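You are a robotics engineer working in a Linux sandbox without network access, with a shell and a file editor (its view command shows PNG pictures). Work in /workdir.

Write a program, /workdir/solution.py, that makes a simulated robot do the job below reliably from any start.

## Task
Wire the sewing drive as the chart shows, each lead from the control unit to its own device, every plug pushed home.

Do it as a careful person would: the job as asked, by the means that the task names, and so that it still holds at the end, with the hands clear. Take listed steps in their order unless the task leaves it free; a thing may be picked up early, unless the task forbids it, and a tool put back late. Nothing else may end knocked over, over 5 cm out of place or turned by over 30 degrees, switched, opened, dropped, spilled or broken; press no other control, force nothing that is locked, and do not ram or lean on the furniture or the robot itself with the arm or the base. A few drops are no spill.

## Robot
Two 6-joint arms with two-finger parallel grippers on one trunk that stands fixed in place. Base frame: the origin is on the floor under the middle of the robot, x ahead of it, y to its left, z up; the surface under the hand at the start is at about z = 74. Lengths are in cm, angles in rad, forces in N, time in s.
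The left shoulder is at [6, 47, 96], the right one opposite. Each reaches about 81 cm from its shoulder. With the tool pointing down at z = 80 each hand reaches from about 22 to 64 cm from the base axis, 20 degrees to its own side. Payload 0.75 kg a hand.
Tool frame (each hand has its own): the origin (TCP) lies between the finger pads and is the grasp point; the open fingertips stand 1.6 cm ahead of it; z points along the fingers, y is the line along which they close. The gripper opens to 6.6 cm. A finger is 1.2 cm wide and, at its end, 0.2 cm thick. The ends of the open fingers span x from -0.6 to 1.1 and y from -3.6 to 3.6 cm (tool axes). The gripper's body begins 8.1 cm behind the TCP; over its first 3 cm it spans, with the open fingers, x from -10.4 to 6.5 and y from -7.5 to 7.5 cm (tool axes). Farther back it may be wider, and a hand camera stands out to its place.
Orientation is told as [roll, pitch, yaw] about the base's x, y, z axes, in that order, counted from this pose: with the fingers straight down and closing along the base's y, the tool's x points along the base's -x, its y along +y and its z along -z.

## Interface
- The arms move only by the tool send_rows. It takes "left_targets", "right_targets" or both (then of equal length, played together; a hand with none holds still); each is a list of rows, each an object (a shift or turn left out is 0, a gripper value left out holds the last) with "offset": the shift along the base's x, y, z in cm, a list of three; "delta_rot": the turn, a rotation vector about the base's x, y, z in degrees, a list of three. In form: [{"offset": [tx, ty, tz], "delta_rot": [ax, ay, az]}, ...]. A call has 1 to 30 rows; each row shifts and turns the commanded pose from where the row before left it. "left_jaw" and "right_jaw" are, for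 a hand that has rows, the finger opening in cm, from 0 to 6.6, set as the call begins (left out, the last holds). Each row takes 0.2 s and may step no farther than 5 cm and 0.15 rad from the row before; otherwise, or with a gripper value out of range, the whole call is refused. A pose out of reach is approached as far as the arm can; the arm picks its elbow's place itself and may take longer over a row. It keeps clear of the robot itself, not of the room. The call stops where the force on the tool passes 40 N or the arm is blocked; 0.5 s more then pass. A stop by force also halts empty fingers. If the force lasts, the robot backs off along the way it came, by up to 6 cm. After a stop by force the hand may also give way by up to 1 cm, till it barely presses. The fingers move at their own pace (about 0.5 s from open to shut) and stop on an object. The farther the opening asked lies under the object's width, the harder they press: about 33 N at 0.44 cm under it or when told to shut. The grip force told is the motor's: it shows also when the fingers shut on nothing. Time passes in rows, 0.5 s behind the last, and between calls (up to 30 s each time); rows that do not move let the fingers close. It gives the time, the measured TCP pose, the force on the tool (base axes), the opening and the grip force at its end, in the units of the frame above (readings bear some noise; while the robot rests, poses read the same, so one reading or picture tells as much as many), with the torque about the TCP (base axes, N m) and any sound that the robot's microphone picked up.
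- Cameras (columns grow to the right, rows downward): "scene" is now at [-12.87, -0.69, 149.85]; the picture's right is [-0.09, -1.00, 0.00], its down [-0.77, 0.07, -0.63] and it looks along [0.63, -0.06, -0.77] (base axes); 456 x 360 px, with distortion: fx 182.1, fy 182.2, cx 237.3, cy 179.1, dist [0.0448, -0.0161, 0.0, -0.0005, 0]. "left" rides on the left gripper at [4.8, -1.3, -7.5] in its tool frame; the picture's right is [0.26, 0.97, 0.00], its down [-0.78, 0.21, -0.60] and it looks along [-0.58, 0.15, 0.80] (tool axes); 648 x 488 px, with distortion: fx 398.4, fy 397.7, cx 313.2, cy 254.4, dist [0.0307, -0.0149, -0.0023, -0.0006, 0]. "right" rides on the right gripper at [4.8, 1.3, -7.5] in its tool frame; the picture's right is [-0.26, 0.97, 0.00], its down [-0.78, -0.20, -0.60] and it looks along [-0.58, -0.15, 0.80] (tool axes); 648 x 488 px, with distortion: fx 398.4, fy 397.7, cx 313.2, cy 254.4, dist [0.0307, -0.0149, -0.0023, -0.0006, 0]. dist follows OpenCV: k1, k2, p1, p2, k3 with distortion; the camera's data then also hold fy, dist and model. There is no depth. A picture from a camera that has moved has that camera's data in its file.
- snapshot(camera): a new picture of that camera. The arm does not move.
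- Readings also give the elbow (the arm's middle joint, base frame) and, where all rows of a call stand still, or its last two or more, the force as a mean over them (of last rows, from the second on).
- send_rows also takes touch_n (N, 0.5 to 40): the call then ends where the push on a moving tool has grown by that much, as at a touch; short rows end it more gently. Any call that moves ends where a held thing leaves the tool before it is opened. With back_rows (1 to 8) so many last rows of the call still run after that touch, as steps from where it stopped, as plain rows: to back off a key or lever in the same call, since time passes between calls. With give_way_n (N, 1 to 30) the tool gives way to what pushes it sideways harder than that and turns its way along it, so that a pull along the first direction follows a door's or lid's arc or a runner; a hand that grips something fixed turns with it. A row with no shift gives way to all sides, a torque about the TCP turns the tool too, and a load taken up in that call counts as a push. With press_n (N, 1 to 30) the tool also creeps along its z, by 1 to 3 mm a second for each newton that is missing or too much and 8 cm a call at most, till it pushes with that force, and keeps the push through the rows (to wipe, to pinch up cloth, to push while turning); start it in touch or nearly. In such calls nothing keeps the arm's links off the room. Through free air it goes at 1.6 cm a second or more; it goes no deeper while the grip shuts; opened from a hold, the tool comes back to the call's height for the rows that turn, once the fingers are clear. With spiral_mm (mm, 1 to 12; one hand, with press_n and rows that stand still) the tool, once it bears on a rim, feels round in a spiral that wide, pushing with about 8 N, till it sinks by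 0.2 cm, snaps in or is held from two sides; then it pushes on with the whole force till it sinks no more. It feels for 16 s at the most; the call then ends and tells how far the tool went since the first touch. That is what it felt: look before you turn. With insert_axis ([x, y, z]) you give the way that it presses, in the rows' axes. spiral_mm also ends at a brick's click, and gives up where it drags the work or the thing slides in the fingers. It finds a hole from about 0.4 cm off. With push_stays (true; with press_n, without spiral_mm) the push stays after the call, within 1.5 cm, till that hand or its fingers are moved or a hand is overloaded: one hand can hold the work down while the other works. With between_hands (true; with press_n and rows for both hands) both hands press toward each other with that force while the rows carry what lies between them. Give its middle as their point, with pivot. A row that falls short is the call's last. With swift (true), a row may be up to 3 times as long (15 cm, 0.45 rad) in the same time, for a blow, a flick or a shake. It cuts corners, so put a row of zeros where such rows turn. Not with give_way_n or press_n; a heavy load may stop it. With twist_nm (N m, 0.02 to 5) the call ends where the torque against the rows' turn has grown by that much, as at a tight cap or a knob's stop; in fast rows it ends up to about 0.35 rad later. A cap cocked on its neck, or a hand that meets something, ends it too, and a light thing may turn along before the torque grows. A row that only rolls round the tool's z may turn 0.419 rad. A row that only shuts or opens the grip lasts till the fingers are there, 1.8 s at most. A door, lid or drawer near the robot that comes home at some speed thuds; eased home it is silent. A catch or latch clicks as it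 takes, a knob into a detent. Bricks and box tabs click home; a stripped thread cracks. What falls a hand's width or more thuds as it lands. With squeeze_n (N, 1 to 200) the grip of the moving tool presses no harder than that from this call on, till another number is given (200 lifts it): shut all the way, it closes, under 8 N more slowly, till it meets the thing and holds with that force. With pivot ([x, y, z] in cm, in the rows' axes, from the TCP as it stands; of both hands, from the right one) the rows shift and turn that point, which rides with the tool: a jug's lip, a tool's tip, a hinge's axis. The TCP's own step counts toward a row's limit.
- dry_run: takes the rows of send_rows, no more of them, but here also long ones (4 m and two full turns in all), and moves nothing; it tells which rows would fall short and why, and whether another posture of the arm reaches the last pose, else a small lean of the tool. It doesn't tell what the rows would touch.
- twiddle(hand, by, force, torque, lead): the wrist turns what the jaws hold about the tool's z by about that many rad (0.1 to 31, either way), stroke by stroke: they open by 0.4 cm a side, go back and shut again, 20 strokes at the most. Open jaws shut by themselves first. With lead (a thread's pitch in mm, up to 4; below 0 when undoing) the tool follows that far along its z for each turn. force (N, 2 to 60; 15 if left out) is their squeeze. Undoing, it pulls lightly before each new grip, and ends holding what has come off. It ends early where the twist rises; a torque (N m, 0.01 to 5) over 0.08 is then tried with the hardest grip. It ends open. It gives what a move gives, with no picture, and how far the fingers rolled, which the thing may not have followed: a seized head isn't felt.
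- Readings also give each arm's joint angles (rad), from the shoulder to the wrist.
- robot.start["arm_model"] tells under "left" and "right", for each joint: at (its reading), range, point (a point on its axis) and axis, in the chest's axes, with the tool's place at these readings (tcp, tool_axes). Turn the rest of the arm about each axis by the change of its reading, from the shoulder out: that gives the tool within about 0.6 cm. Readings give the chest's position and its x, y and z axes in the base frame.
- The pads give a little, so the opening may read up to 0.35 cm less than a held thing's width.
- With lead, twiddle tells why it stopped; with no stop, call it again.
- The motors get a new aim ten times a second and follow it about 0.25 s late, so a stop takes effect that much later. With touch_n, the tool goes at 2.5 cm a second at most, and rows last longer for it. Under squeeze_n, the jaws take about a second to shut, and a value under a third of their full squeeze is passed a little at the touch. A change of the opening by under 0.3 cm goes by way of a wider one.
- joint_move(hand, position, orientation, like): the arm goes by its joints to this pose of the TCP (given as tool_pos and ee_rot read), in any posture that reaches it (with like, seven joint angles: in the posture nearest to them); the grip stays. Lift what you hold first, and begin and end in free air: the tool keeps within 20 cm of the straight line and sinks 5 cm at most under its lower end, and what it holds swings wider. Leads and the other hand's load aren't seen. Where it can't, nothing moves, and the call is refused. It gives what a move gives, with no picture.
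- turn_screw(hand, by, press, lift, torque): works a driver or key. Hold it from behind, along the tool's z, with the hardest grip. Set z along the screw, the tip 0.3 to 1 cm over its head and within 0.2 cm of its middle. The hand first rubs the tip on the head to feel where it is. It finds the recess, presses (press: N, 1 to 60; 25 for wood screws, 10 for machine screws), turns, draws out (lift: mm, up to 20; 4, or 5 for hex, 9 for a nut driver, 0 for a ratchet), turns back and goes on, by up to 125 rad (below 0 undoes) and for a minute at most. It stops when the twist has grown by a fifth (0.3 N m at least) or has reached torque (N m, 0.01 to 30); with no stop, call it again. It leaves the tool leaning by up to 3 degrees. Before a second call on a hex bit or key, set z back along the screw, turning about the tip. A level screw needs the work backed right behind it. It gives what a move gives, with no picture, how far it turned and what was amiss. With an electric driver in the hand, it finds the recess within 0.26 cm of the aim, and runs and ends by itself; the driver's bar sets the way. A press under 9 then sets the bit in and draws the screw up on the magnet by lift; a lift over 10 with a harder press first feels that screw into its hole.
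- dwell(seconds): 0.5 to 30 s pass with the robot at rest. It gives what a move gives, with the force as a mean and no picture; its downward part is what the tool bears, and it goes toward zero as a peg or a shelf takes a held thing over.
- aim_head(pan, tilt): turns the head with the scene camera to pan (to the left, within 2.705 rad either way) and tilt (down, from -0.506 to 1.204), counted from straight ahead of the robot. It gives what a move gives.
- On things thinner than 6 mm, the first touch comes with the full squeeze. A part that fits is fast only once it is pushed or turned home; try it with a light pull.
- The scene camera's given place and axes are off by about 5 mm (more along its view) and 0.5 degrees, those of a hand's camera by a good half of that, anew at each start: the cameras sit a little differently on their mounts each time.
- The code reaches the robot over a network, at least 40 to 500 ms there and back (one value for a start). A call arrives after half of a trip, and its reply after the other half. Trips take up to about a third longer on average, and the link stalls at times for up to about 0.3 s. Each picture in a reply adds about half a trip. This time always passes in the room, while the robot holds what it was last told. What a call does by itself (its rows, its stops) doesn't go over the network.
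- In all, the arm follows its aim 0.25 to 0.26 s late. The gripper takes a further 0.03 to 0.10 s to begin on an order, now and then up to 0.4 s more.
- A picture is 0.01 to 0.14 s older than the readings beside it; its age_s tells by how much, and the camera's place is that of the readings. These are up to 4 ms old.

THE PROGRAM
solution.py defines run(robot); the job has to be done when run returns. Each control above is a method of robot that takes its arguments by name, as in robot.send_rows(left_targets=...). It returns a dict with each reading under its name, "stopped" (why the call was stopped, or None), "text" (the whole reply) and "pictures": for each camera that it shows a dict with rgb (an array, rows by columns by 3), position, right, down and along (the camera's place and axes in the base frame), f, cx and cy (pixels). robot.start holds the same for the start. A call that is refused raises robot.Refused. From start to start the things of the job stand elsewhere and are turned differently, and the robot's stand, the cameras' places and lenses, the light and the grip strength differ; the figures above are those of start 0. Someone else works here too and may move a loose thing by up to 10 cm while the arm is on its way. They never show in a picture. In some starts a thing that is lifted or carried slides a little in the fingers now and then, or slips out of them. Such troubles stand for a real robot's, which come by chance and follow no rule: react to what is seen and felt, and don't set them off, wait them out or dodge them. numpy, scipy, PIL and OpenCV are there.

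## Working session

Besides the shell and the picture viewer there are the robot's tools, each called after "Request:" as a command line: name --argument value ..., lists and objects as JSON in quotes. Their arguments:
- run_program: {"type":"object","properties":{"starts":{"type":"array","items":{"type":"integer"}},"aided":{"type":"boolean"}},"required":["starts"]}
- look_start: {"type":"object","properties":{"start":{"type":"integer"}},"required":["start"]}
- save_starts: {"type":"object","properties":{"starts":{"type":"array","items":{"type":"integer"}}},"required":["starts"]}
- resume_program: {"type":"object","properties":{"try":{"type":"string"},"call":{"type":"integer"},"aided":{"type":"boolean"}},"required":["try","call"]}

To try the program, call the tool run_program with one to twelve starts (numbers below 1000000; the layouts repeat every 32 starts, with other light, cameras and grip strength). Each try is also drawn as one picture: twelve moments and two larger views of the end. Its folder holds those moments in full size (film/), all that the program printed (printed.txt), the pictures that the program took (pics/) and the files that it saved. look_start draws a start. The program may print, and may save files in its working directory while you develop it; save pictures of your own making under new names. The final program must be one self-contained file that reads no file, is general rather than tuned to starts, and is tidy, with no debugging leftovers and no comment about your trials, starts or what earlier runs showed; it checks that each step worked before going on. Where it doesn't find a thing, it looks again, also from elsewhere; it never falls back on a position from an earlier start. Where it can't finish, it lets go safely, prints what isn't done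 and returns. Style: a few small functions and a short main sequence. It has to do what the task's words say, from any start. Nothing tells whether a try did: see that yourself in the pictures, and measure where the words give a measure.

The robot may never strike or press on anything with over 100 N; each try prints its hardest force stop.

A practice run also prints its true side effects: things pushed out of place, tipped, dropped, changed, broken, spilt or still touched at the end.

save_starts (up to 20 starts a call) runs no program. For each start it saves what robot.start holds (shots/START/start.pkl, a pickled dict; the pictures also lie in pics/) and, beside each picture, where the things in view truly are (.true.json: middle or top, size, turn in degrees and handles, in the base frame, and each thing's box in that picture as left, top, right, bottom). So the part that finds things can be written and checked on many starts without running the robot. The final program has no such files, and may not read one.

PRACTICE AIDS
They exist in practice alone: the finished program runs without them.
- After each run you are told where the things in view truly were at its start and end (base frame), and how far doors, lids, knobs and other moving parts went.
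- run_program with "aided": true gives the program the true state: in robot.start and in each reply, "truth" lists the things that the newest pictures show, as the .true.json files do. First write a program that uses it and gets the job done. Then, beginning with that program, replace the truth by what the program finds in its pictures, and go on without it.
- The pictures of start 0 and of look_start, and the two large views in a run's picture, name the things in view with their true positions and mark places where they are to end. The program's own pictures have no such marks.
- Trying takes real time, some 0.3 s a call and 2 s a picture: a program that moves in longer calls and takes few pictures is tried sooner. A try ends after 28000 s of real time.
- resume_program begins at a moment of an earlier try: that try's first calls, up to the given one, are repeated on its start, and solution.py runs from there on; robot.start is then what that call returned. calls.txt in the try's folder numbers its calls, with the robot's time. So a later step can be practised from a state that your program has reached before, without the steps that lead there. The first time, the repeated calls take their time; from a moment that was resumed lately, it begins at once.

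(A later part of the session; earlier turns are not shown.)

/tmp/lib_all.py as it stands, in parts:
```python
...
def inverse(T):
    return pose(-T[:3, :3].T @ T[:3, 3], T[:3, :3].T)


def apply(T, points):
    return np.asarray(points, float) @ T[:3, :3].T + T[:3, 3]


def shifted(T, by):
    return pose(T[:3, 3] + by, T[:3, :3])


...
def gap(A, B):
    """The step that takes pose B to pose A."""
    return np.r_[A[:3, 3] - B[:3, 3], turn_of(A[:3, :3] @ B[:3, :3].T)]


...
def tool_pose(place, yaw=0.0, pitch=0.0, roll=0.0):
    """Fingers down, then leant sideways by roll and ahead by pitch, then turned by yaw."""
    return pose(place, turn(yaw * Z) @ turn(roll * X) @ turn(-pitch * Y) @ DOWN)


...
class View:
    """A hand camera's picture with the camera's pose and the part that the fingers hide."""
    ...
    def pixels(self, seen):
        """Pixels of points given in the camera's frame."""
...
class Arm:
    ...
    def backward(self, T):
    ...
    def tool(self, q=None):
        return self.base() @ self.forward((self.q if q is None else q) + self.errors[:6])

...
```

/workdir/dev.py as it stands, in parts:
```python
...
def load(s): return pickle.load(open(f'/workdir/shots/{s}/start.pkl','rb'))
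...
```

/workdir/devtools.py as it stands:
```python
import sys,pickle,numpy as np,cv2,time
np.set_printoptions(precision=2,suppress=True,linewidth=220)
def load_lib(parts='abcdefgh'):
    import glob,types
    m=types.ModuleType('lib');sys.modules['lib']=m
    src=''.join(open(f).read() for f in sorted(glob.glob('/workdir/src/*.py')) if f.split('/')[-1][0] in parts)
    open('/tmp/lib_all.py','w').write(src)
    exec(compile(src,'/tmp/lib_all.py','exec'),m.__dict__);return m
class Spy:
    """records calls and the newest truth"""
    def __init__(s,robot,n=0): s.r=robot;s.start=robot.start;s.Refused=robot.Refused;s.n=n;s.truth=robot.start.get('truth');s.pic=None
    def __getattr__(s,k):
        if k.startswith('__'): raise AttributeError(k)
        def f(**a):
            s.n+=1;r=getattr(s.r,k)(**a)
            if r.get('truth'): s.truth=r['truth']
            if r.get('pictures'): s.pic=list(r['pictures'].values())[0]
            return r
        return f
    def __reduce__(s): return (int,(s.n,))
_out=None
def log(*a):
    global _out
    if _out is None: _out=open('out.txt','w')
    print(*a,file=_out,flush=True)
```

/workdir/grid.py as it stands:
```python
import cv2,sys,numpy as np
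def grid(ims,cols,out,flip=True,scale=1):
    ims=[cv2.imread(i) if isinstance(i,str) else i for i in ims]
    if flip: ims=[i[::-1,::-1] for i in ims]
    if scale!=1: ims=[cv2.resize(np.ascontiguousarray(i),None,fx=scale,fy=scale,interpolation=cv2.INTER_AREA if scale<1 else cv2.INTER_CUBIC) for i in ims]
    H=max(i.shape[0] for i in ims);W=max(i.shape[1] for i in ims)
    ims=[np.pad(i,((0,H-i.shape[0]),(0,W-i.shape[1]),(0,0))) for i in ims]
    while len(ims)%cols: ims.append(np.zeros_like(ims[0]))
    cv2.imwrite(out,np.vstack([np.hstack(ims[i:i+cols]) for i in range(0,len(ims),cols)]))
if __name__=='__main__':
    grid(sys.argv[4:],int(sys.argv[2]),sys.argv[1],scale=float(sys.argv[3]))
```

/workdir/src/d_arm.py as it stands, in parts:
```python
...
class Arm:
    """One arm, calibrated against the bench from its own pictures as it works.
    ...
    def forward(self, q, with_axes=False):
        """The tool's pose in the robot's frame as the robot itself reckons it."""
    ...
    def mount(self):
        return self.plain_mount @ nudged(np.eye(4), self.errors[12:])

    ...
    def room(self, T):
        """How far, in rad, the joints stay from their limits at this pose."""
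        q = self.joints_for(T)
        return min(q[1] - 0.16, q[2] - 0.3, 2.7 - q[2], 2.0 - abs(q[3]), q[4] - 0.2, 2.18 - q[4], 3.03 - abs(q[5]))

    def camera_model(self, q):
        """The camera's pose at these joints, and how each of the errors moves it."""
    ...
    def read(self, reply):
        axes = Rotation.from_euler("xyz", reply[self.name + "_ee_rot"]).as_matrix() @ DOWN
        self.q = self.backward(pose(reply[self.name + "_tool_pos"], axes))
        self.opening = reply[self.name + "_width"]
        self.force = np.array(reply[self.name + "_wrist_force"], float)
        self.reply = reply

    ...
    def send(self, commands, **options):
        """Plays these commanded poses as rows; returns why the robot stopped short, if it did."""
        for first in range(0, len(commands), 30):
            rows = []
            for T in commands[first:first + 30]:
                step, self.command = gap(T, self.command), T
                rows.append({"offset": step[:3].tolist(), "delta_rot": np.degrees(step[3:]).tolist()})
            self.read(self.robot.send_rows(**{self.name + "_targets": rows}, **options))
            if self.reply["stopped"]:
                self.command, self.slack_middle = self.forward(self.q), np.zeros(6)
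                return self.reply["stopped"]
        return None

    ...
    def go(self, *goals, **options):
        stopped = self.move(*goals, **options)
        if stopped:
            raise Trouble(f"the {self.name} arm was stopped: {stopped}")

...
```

View /workdir/v/a.png

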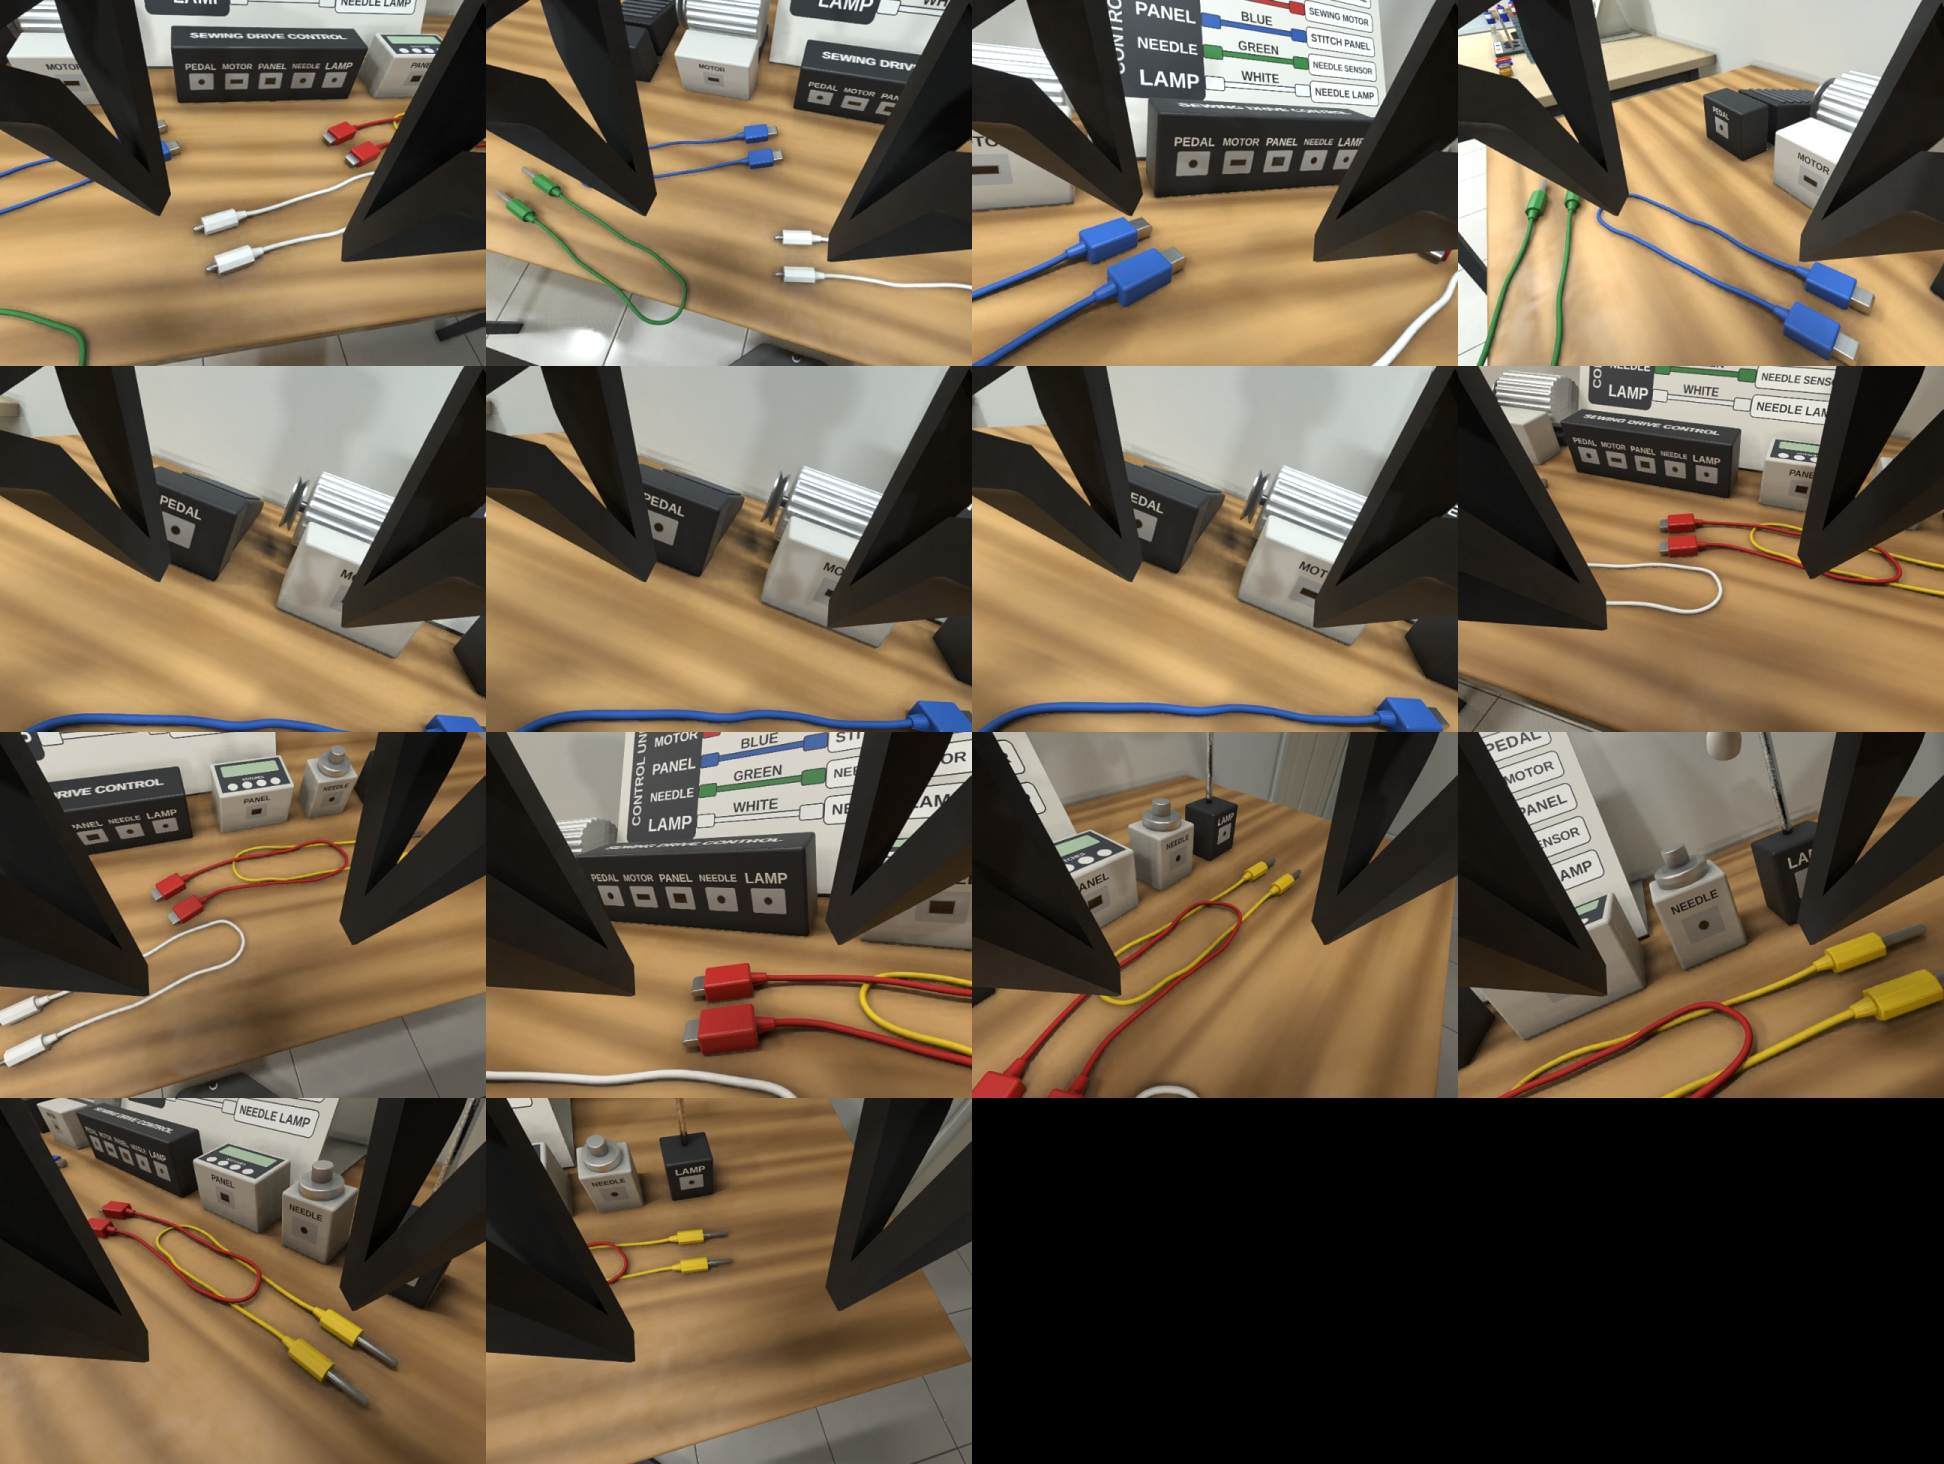

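```bash
cd /workdir; d=$(ls -dt runs/*/ | head -1); sed -n 9,19p $d/calls.txt; python3 - <<'E'
from devtools import *
L=load_lib()
S=pickle.load(open('runs/006_start2/shots.pkl','rb'));arms,n=pickle.load(open('runs/006_start2/state.pkl','rb'))
for s in S[:7]: print(s['q'],s['tool'][:3,3])
a=arms[0];print(a.q,a.tool()[:3,3],a.slack_middle,a.backward(a.command),a.reply['text'])
E
```

```text
9 19.1 s send_rows
10 19.2 s snapshot
11 22.0 s send_rows
12 22.1 s snapshot
13 23.2 s send_rows
14 23.3 s snapshot
15 24.6 s send_rows
16 24.9 s snapshot
17 25.9 s send_rows
18 28.6 s send_rows
19 28.7 s snapshot
[-1.09  1.11  1.58  0.09  0.99 -0.64] [-26.11   8.01  16.43]
[-0.94  1.14  1.37 -0.02  1.45 -0.9 ] [-23.91  11.87  24.03]
[-0.87  1.02  1.86  0.51  0.25 -0.59] [-14.19  12.25   8.68]
[-0.92  0.89  1.33  0.4   1.3  -1.72] [-14.9   14.74  13.99]
[-0.47  1.24  2.2   0.95  0.08 -1.31] [-11.56  29.92   9.38]
[-0.46  1.25  2.2   0.77  0.08 -1.1 ] [-11.79  30.     9.35]
[-0.46  1.26  2.2   0.52  0.07 -0.85] [-11.96  29.61   9.62]
[-0.46  1.27  2.21  0.52  0.05 -0.84] [-12.01  29.55   9.84] [ 0.88  0.86 -0.74  1.53  2.79  0.24] [ 0.43  2.14  1.46  2.05  2.85 -0.6 ] t: 25.9
left_tool_pos: [40.0, 30.83, 84.17]
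left_ee_rot: [-0.183, -0.554, -0.072]
left_wrist_force: [8.4, -4.4, -4.4]
left_moment: [0.27, 0.16, 0.02]
left_width: 6.59
left_grip_force: 0.1
left_joint angles: [0.457, 0.108, 0.0, 2.407, -0.463, 0.054, 0.785]
left_elbow: [14.38, 42.98, 125.14]
left hand out of reach, approached as far as the arm can: row 1 (row 1: the arm can't take that pose from this posture; short by 1.4 cm and 0.122 rad)
right_tool_pos: [27.49, -46.0, 98.2]
right_ee_rot: [0.014, -0.005, 0.004]
right_wrist_force: [3.5, -0.3, 0.3]
right_moment: [-0.02, 0.0, 0.01]
right_width: 6.61
right_grip_force: 0.0
right_joint angles: [0.033, -0.449, 0.0, 2.271, 0.014, 1.314, 0.024]
right_elbow: [-1.75, -47.21, 125.66]
left joints allow a turn about the tool's z of: [4.014, -2.793]
chest position: [-0.01, 0.01, 96.0]
chest axes: [[1.0, 0.0, 0.0], [0.0, 1.0, 0.0], [0.0, 0.0, 1.0]]
```

```bash
cd /workdir; python3 - <<'E'
s=open('src/d_arm.py').read()
s=s.replace('''            if self.reply["stopped"]:
                self.command, self.slack_middle = self.forward(self.q), np.zeros(6)
                return self.reply["stopped"]
''','''            stopped = self.reply["stopped"] or ("out of reach" in self.reply["text"] and "out of reach")
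            if stopped:
                self.command, self.slack_middle = self.forward(self.q), np.zeros(6)
                return stopped
''')
open('src/d_arm.py','w').write(s)
E
cat >> devtools.py <<'E'
def true_plugs(truth,o,name):
    out=[]
    for t in truth or []:
        if t['name']==name+' plug': out.append((np.array(t['centre'])-o,np.radians(t['yaw']+90),t['tilt']))
    return out
E
cat > solution.py <<'E'
import sys; sys.path.insert(0,'/workdir')
from devtools import *
L=load_lib(); globals().update({k:v for k,v in L.__dict__.items() if not k.startswith('__')})
rad=np.radians
def park(a): a.go(tool_pose((-22,a.side*44,24)),stride=4)
def run(robot):
    robot=Spy(robot);arms=[Arm(robot,n) for n in('left','right')];shots=[];o=np.array([53,3,74.]);T0=robot.truth
    for a in arms: park(a)
    def look(a,tag=''):
        c0=a.camera_model(a.q)[0];t=time.time();v=a.look()
        log(robot.n,a.name,tag,v.located,'room %.2f'%a.room(a.tool()),'jump',gap(v.camera,c0)*[1,1,1,57,57,57])
        shots.append(dict(name=a.name,pic=robot.pic,camera=v.camera,mount=a.mount(),tool=a.tool(),opening=a.opening,truth=robot.truth,tag=tag,q=a.q));return v
    for a in arms:
        s=a.side
        for x,y,z,yaw,pitch,roll in [(-23,12,17,-28,8,0),(-24,12,24,0,-10,0),(-12,10,9,-25,20,0),(-16,14,14,40,10,10),(-10,30,9,0,5,-10),(-16,38,16,-55,0,0),(-22,38,24,0,-15,0)]:
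            a.go(tool_pose((x,s*y,z),rad(s*yaw),rad(pitch),rad(s*roll)),stride=3.5);look(a)
        park(a)
    pickle.dump((arms,robot.n),open('state.pkl','wb'))
    for name,a in (('blue',arms[0]),('white',arms[0]),('green',arms[0]),('red',arms[1]),('yellow',arms[1])):
        p,yaw,_=sorted(true_plugs(T0,o,name),key=lambda t:t[0][0])[0]
        for dyaw,pitch,h,back in ((None,-30,6,0),(None,10,3.5,3),(0,0,4,0)):
            y=(yaw+np.pi/2 if np.cos(yaw+np.pi/2)>0 else yaw-np.pi/2) if dyaw is None else (yaw if np.sin(yaw)*a.side<0 else yaw+np.pi)
            T=tool_pose(p*[1,1,0]+h*Z-back*np.array([np.cos(y),np.sin(y),0]),y,rad(pitch))
            if a.room(T)<0: log('skip',name,pitch);continue
            a.go(shifted(a.tool(),(10-a.tool()[2,3])*Z),shifted(T,6*Z),T,stride=3.5);look(a,name)
        if name in('green','yellow'): a.go(shifted(a.tool(),12*Z));park(a)
    pickle.dump(shots,open('shots.pkl','wb'))
E
```

```text
(no output)
```

Request:
run_program --starts '[2]' --aided true

```text
start 2: the program ran to its end; ended at 116 s after 62 calls; force stops 0; side effects: none; picture: runs/007_start2/film.png
truly, at the start (base frame, cm): yellow lead middle [45.7, -22.1, 74.3]; yellow plug middle [42.6, -35.7, 74.7], turned 175.0 degrees; yellow plug middle [46.4, -36.0, 74.7], turned 175.0 degrees; red lead middle [45.3, -17.8, 74.5]; red plug middle [41.8, -6.1, 74.7], turned 23.0 degrees; red plug middle [45.3, -4.6, 74.7], turned 23.0 degrees; blue lead middle [40.3, 29.5, 74.3]; blue plug middle [43.5, 16.7, 74.7], turned -158.0 degrees; blue plug middle [47.0, 18.2, 74.7], turned -158.0 degrees; green lead middle [27.8, 29.7, 74.3]; green plug middle [30.4, 43.4, 74.7], turned -18.0 degrees; green plug middle [34.0, 42.2, 74.7], turned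 -18.0 degrees; white lead middle [35.7, -2.1, 74.3]; white plug middle [31.1, 10.0, 74.7], turned 13.0 degrees; white plug middle [34.8, 10.8, 74.7], turned 13.0 degrees; wiring chart middle [69.9, -1.5, 87.3], turned -90.0 degrees
truly, at the end (base frame, cm): yellow lead middle [45.7, -22.1, 74.3]; yellow plug middle [42.6, -35.7, 74.7], turned 175.0 degrees; yellow plug middle [46.4, -36.0, 74.7], turned 175.0 degrees; red lead middle [45.3, -17.8, 74.5]; red plug middle [41.8, -6.1, 74.7], turned 23.0 degrees; red plug middle [45.3, -4.6, 74.7], turned 23.0 degrees; blue lead middle [40.3, 29.5, 74.3]; blue plug middle [47.0, 18.2, 74.7], turned -158.0 degrees; green lead middle [27.8, 29.7, 74.3]; green plug middle [30.4, 43.4, 74.7], turned -18.0 degrees; green plug middle [34.0, 42.2, 74.7], turned -18.0 degrees; white lead middle [35.7, -2.1, 74.3]
```

```bash
cd /workdir; d=$(ls -dt runs/*/ | head -1); echo $d; cat $d/out.txt | tail -22; python3 - $d <<'E'
from devtools import *
from grid import grid
L=load_lib();S=pickle.load(open(sys.argv[1]+'shots.pkl','rb'));o=np.array([53,3,74.]);ims=[]
for s in S:
    if not s['tag']: continue
    v=L.View(s['pic'],s['camera'],s['mount'],s['opening'])
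    p,yaw,_=sorted(true_plugs(s['truth'],o,s['tag']),key=lambda t:t[0][0])[0]
    c=v.pixels(L.apply(L.inverse(v.camera),p));u,w=np.clip(c,[150,110],[498,378]).astype(int)
    ims.append(v.rgb[w-110:w+110,u-150:u+150,::-1])
grid(ims,4,'v/a.png',True,1.6)
E
```

```text
runs/007_start2/
19 right  True room 0.75 jump [-2.62 -4.48 -0.9  -1.1  -3.71  3.14]
21 right  True room 0.62 jump [-0.21 -0.08  0.05  0.21 -0.01  0.16]
23 right  True room 0.52 jump [ 0.    0.01 -0.02  0.14 -0.15  0.13]
25 right  True room 0.60 jump [ 0.09  0.02  0.01  0.14 -0.14 -0.1 ]
27 right  True room 0.53 jump [ 0.05 -0.03  0.   -0.05 -0.06 -0.  ]
29 right  True room 0.86 jump [ 0.02 -0.06  0.01 -0.01 -0.01  0.06]
31 right  True room 0.65 jump [-0.01 -0.02  0.04  0.04  0.02 -0.01]
34 left blue False room 0.34 jump [-0.    0.    0.   -0.12 -0.02  0.13]
36 left blue True room 0.59 jump [ 0.   -0.04 -0.05 -0.03 -0.    0.04]
38 left blue True room 0.50 jump [-0.05  0.03 -0.12 -0.02  0.1   0.08]
40 left white False room 0.49 jump [-0.01 -0.03 -0.05 -0.08  0.11 -0.04]
42 left white True room 0.57 jump [ 0.03 -0.02 -0.09  0.04 -0.12  0.  ]
44 left white False room 0.60 jump [-0.02  0.03 -0.02  0.01 -0.04  0.07]
46 left green False room 0.75 jump [-0.05  0.01 -0.04  0.01  0.02  0.13]
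skip green 10
48 left green False room 0.30 jump [-0.    0.05 -0.02  0.08  0.03  0.09]
skip red -30
52 right red True room 0.51 jump [-0.01 -0.01 -0.02  0.07 -0.05 -0.08]
54 right red False room 0.33 jump [ 0.01 -0.03 -0.14 -0.18  0.04 -0.04]
56 right yellow False room 0.56 jump [ 0.01  0.   -0.03  0.03 -0.12 -0.12]
58 right yellow True room 0.28 jump [-0.01  0.01 -0.07 -0.08 -0.07  0.08]
60 right yellow False room 0.57 jump [ 0.    0.   -0.02 -0.05 -0.07  0.05]
```

View /workdir/v/a.png

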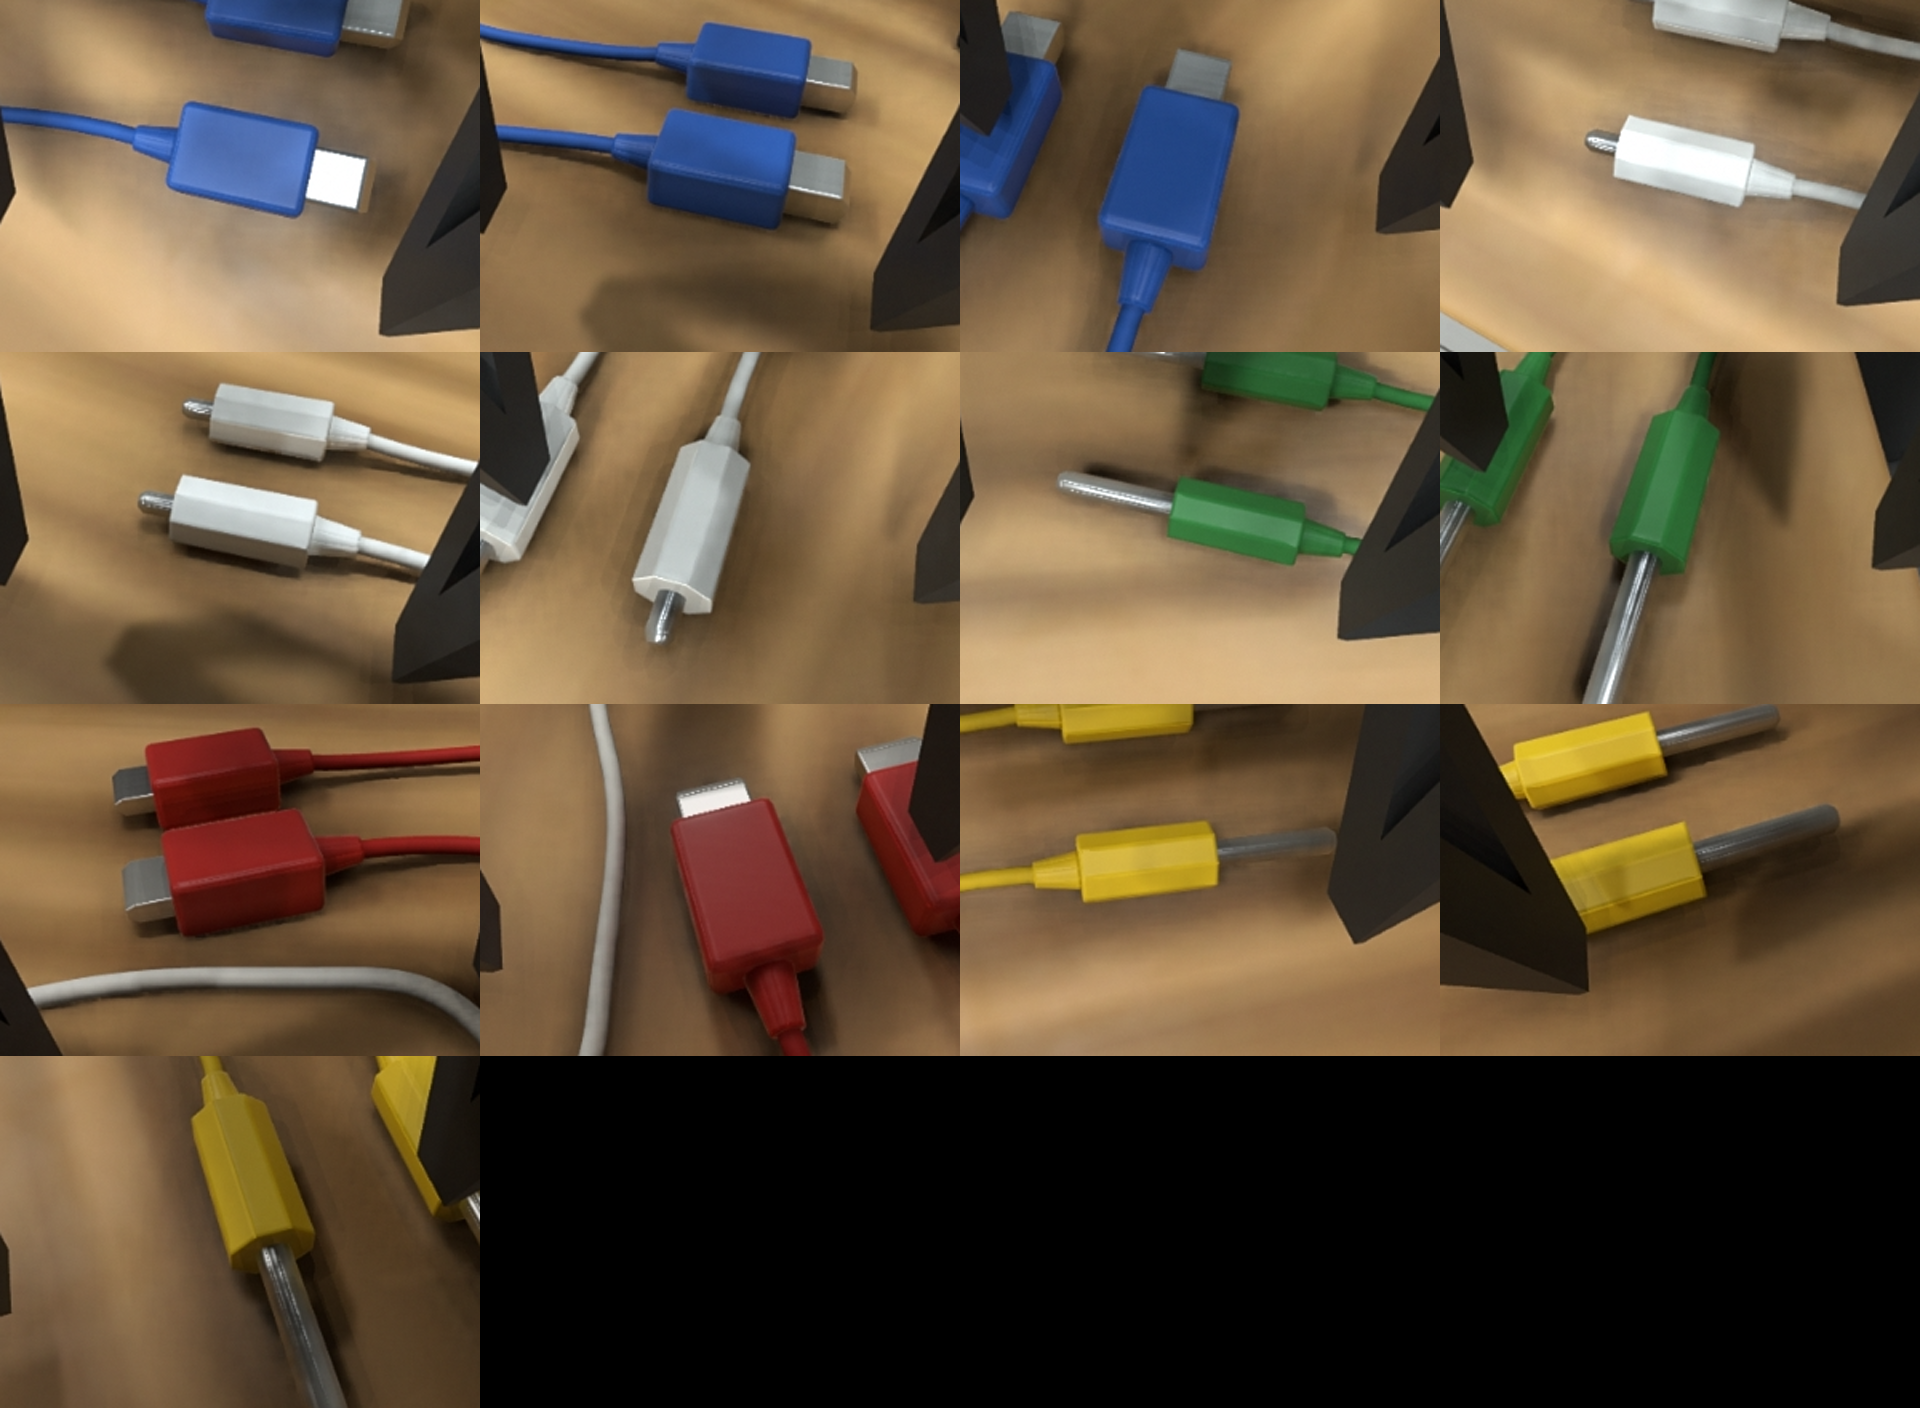

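```bash
cd /workdir; ls; ls src runs; cat src/a_base.py src/b_rig.py
```

```text
__pycache__
dev.py
devtools.py
fit0.pkl
fit1.pkl
fit2.pkl
fit4.pkl
grid.py
kin.py
mont.py
mos.py
pics
runs
sfm.py
sfm0.pkl
sfm0r.pkl
shots
solution.py
src
start0
t1.py
t2.py
t3.py
t4.py
t5.py
t6.py
trk.py
v
runs:
002_start1
003_start0
004_start0
004_start1
004_start2
004_start4
005_start1
006_start2
007_start2

src:
a_base.py
b_rig.py
c_view.py
d_arm.py
"""Wires the sewing drive as its chart shows.

Places are in cm in the bench frame: the origin lies on the table under the
middle of the control unit's front, x points into that front, y left, z up.
Poses are 4 x 4 matrices.
"""
from collections import namedtuple

import cv2
import numpy as np
from scipy.spatial.transform import Rotation

X, Y, Z = np.eye(3)
DOWN = np.diag([-1.0, 1.0, -1.0])   # the tool's axes with the fingers straight down


class Trouble(Exception):
    """A step did not work out."""


# ---------------------------------------------------------------- geometry

def turn(vector):
    return cv2.Rodrigues(np.asarray(vector, float))[0]


def turn_of(matrix):
    return Rotation.from_matrix(matrix).as_rotvec()


def unit(v):
    return v / np.maximum(np.linalg.norm(v, axis=-1, keepdims=True), 1e-9)


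def wrap(angle):
    return (angle + np.pi) % (2 * np.pi) - np.pi


def pose(place=(0, 0, 0), axes=np.eye(3)):
    T = np.eye(4)
    T[:3, :3], T[:3, 3] = axes, place
    return T


def inverse(T):
    return pose(-T[:3, :3].T @ T[:3, 3], T[:3, :3].T)


def apply(T, points):
    return np.asarray(points, float) @ T[:3, :3].T + T[:3, 3]


def shifted(T, by):
    return pose(T[:3, 3] + by, T[:3, :3])


def nudged(T, step):
    """T shifted by step[:3] and turned about its own place by step[3:]."""
    return pose(T[:3, 3] + step[:3], turn(step[3:]) @ T[:3, :3])


def gap(A, B):
    """The step that takes pose B to pose A."""
    return np.r_[A[:3, 3] - B[:3, 3], turn_of(A[:3, :3] @ B[:3, :3].T)]


def heading(T):
    return np.arctan2(-T[0, 1], T[1, 1])


def tool_pose(place, yaw=0.0, pitch=0.0, roll=0.0):
    """Fingers down, then leant sideways by roll and ahead by pitch, then turned by yaw."""
    return pose(place, turn(yaw * Z) @ turn(roll * X) @ turn(-pitch * Y) @ DOWN)


# ---------------------------------------------------------------- the drive's parts

SOCKET_Z = 3.0
PLATE = (1.405, 1.11)   # half width and height of a socket's plate
HOLES = {"jack": (0.36,), "flat": (0.76, 0.28), "square": (0.65, 0.445), "barrel": (0.315,)}
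Box = namedtuple("Box", "y half_width height dark")
Circuit = namedtuple("Circuit", "name kind unit_y device")
CONTROL_UNIT = Box(0.0, 11.35, 7.23, True)
CIRCUITS = [   # in the order of the chart's rows
    Circuit("pedal", "jack", 8.4, Box(37.0, 4.1, 6.17, True)),
    Circuit("motor", "flat", 4.2, Box(22.5, 4.9, 6.1, False)),
    Circuit("panel", "square", 0.0, Box(-20.0, 4.6, 6.15, False)),
    Circuit("needle", "jack", -4.2, Box(-30.5, 2.68, 6.1, False)),
    Circuit("lamp", "barrel", -8.4, Box(-39.5, 2.8, 6.13, True)),
]
BOXES = [CONTROL_UNIT] + [c.device for c in CIRCUITS]
BOX_DEPTH = 5.0
CHART = pose((7.7, -4.57, 0.4), turn(np.radians(30) * Y))
CHART_ROWS = 23.5 - 3.735 * np.arange(5)
CHART_PLUGS = (7.15, -5.35)
TABLE_EDGE_X = -28.0


def outline(y, z, half_y, half_z, bright_outside, slack, sides="lrtb", step=0.35, trim=0.15):
    """Points on a rectangle in the plane x = 0; a row is place, tangent, bright side, slack."""
    rows = []
    for side in sides:
        out = {"l": Y, "r": -Y, "t": Z, "b": -Z}[side]
        along, reach, half = (Z, half_y, half_z) if side in "lr" else (Y, half_z, half_y)
        for s in np.linspace(trim - half, half - trim, max(2, int(2 * half / step))):
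            place = y * Y + z * Z + reach * out + s * along
            rows.append(np.r_[place, along, out if bright_outside else -out, slack])
    return rows


def socket_edges(y, kind, dark_box):
    rows = outline(y, SOCKET_Z, *PLATE, not dark_box, 0.01 if dark_box else 0.02)
    hole = HOLES[kind]
    if len(hole) == 2:
        return rows + outline(y, SOCKET_Z, *hole, True, 0.01, step=0.2, trim=0.1)
    spokes = [turn(a * X) @ Y for a in np.arange(12) * np.pi / 6]
    return rows + [np.r_[y * Y + SOCKET_Z * Z + hole[0] * s, np.cross(X, s), s, 0.01] for s in spokes]


def chart_edges():
    rows = outline(13.88, 16.0, 5.45, 9.7, True, 0.03, "lb", 0.7, 0.7)
    rows += outline(0.05, 15.0, 21.0, 15.0, False, 0.05, "lr", 1.5, 0.7)
    for v in CHART_ROWS:
        rows += outline(13.88, v + 1.85, 5.45, 0.85, True, 0.03, "r", 0.6)
        rows += outline(-12.9, v, 6.35, 1.57, True, 0.03, "tbr", 1.0, 0.7)
        rows += outline(0.9, v, 5.0, 0.37, True, 0.04, "b", 0.7, 0.7)
        for u in CHART_PLUGS:
            rows += outline(u, v, 1.25, 0.85, True, 0.04, "tb", 0.6, 0.35)
    rows, axes = np.array(rows), CHART[:3, :3].T
    return list(np.c_[apply(CHART, rows[:, :3]), rows[:, 3:6] @ axes, rows[:, 6:9] @ axes, rows[:, 9]])


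def bench_edges():
    rows = chart_edges()
    for c in CIRCUITS:
        rows += socket_edges(c.unit_y, c.kind, True) + socket_edges(c.device.y, c.kind, c.device.dark)
    for b in BOXES:
        foot = 0.0 if b.dark else 0.11
        rows += outline(b.y, (b.height + foot) / 2, b.half_width, (b.height - foot) / 2, b.dark, 0.06, "lrb", 0.6, 0.4)
        rows += outline(b.y, b.height / 2, b.half_width, b.height / 2 - 0.12, True, 0.1, "t", 0.8, 0.4)
    return np.array(rows)


BENCH_EDGES = bench_edges()

# One finger as convex parts in the tool frame, y counted outward from its pad.
FINGER = [
    np.array([(-0.62, 0, 1.65), (0.62, 0, 1.65), (-0.62, 0.25, 1.65), (0.62, 0.25, 1.65),
              (-1.25, 0, -3), (-1.25, 2.0, -3), (1.8, 0, -3), (1.8, 2.0, -3),
              (-1.8, 0, -7), (-1.8, 3, -7), (2.0, 0.2, -5.5), (2.0, 2.3, -5.5)]),
    np.array([(1.9 + 0.95 * np.cos(a), y, -4.9 + 0.95 * np.sin(a))
              for a in np.arange(12) * np.pi / 6 for y in (0.5, 2.5)]
             + [(2, 0.9, -6.6), (1, 3.2, -6.6), (2, 3.2, -6.6)]),
]
```

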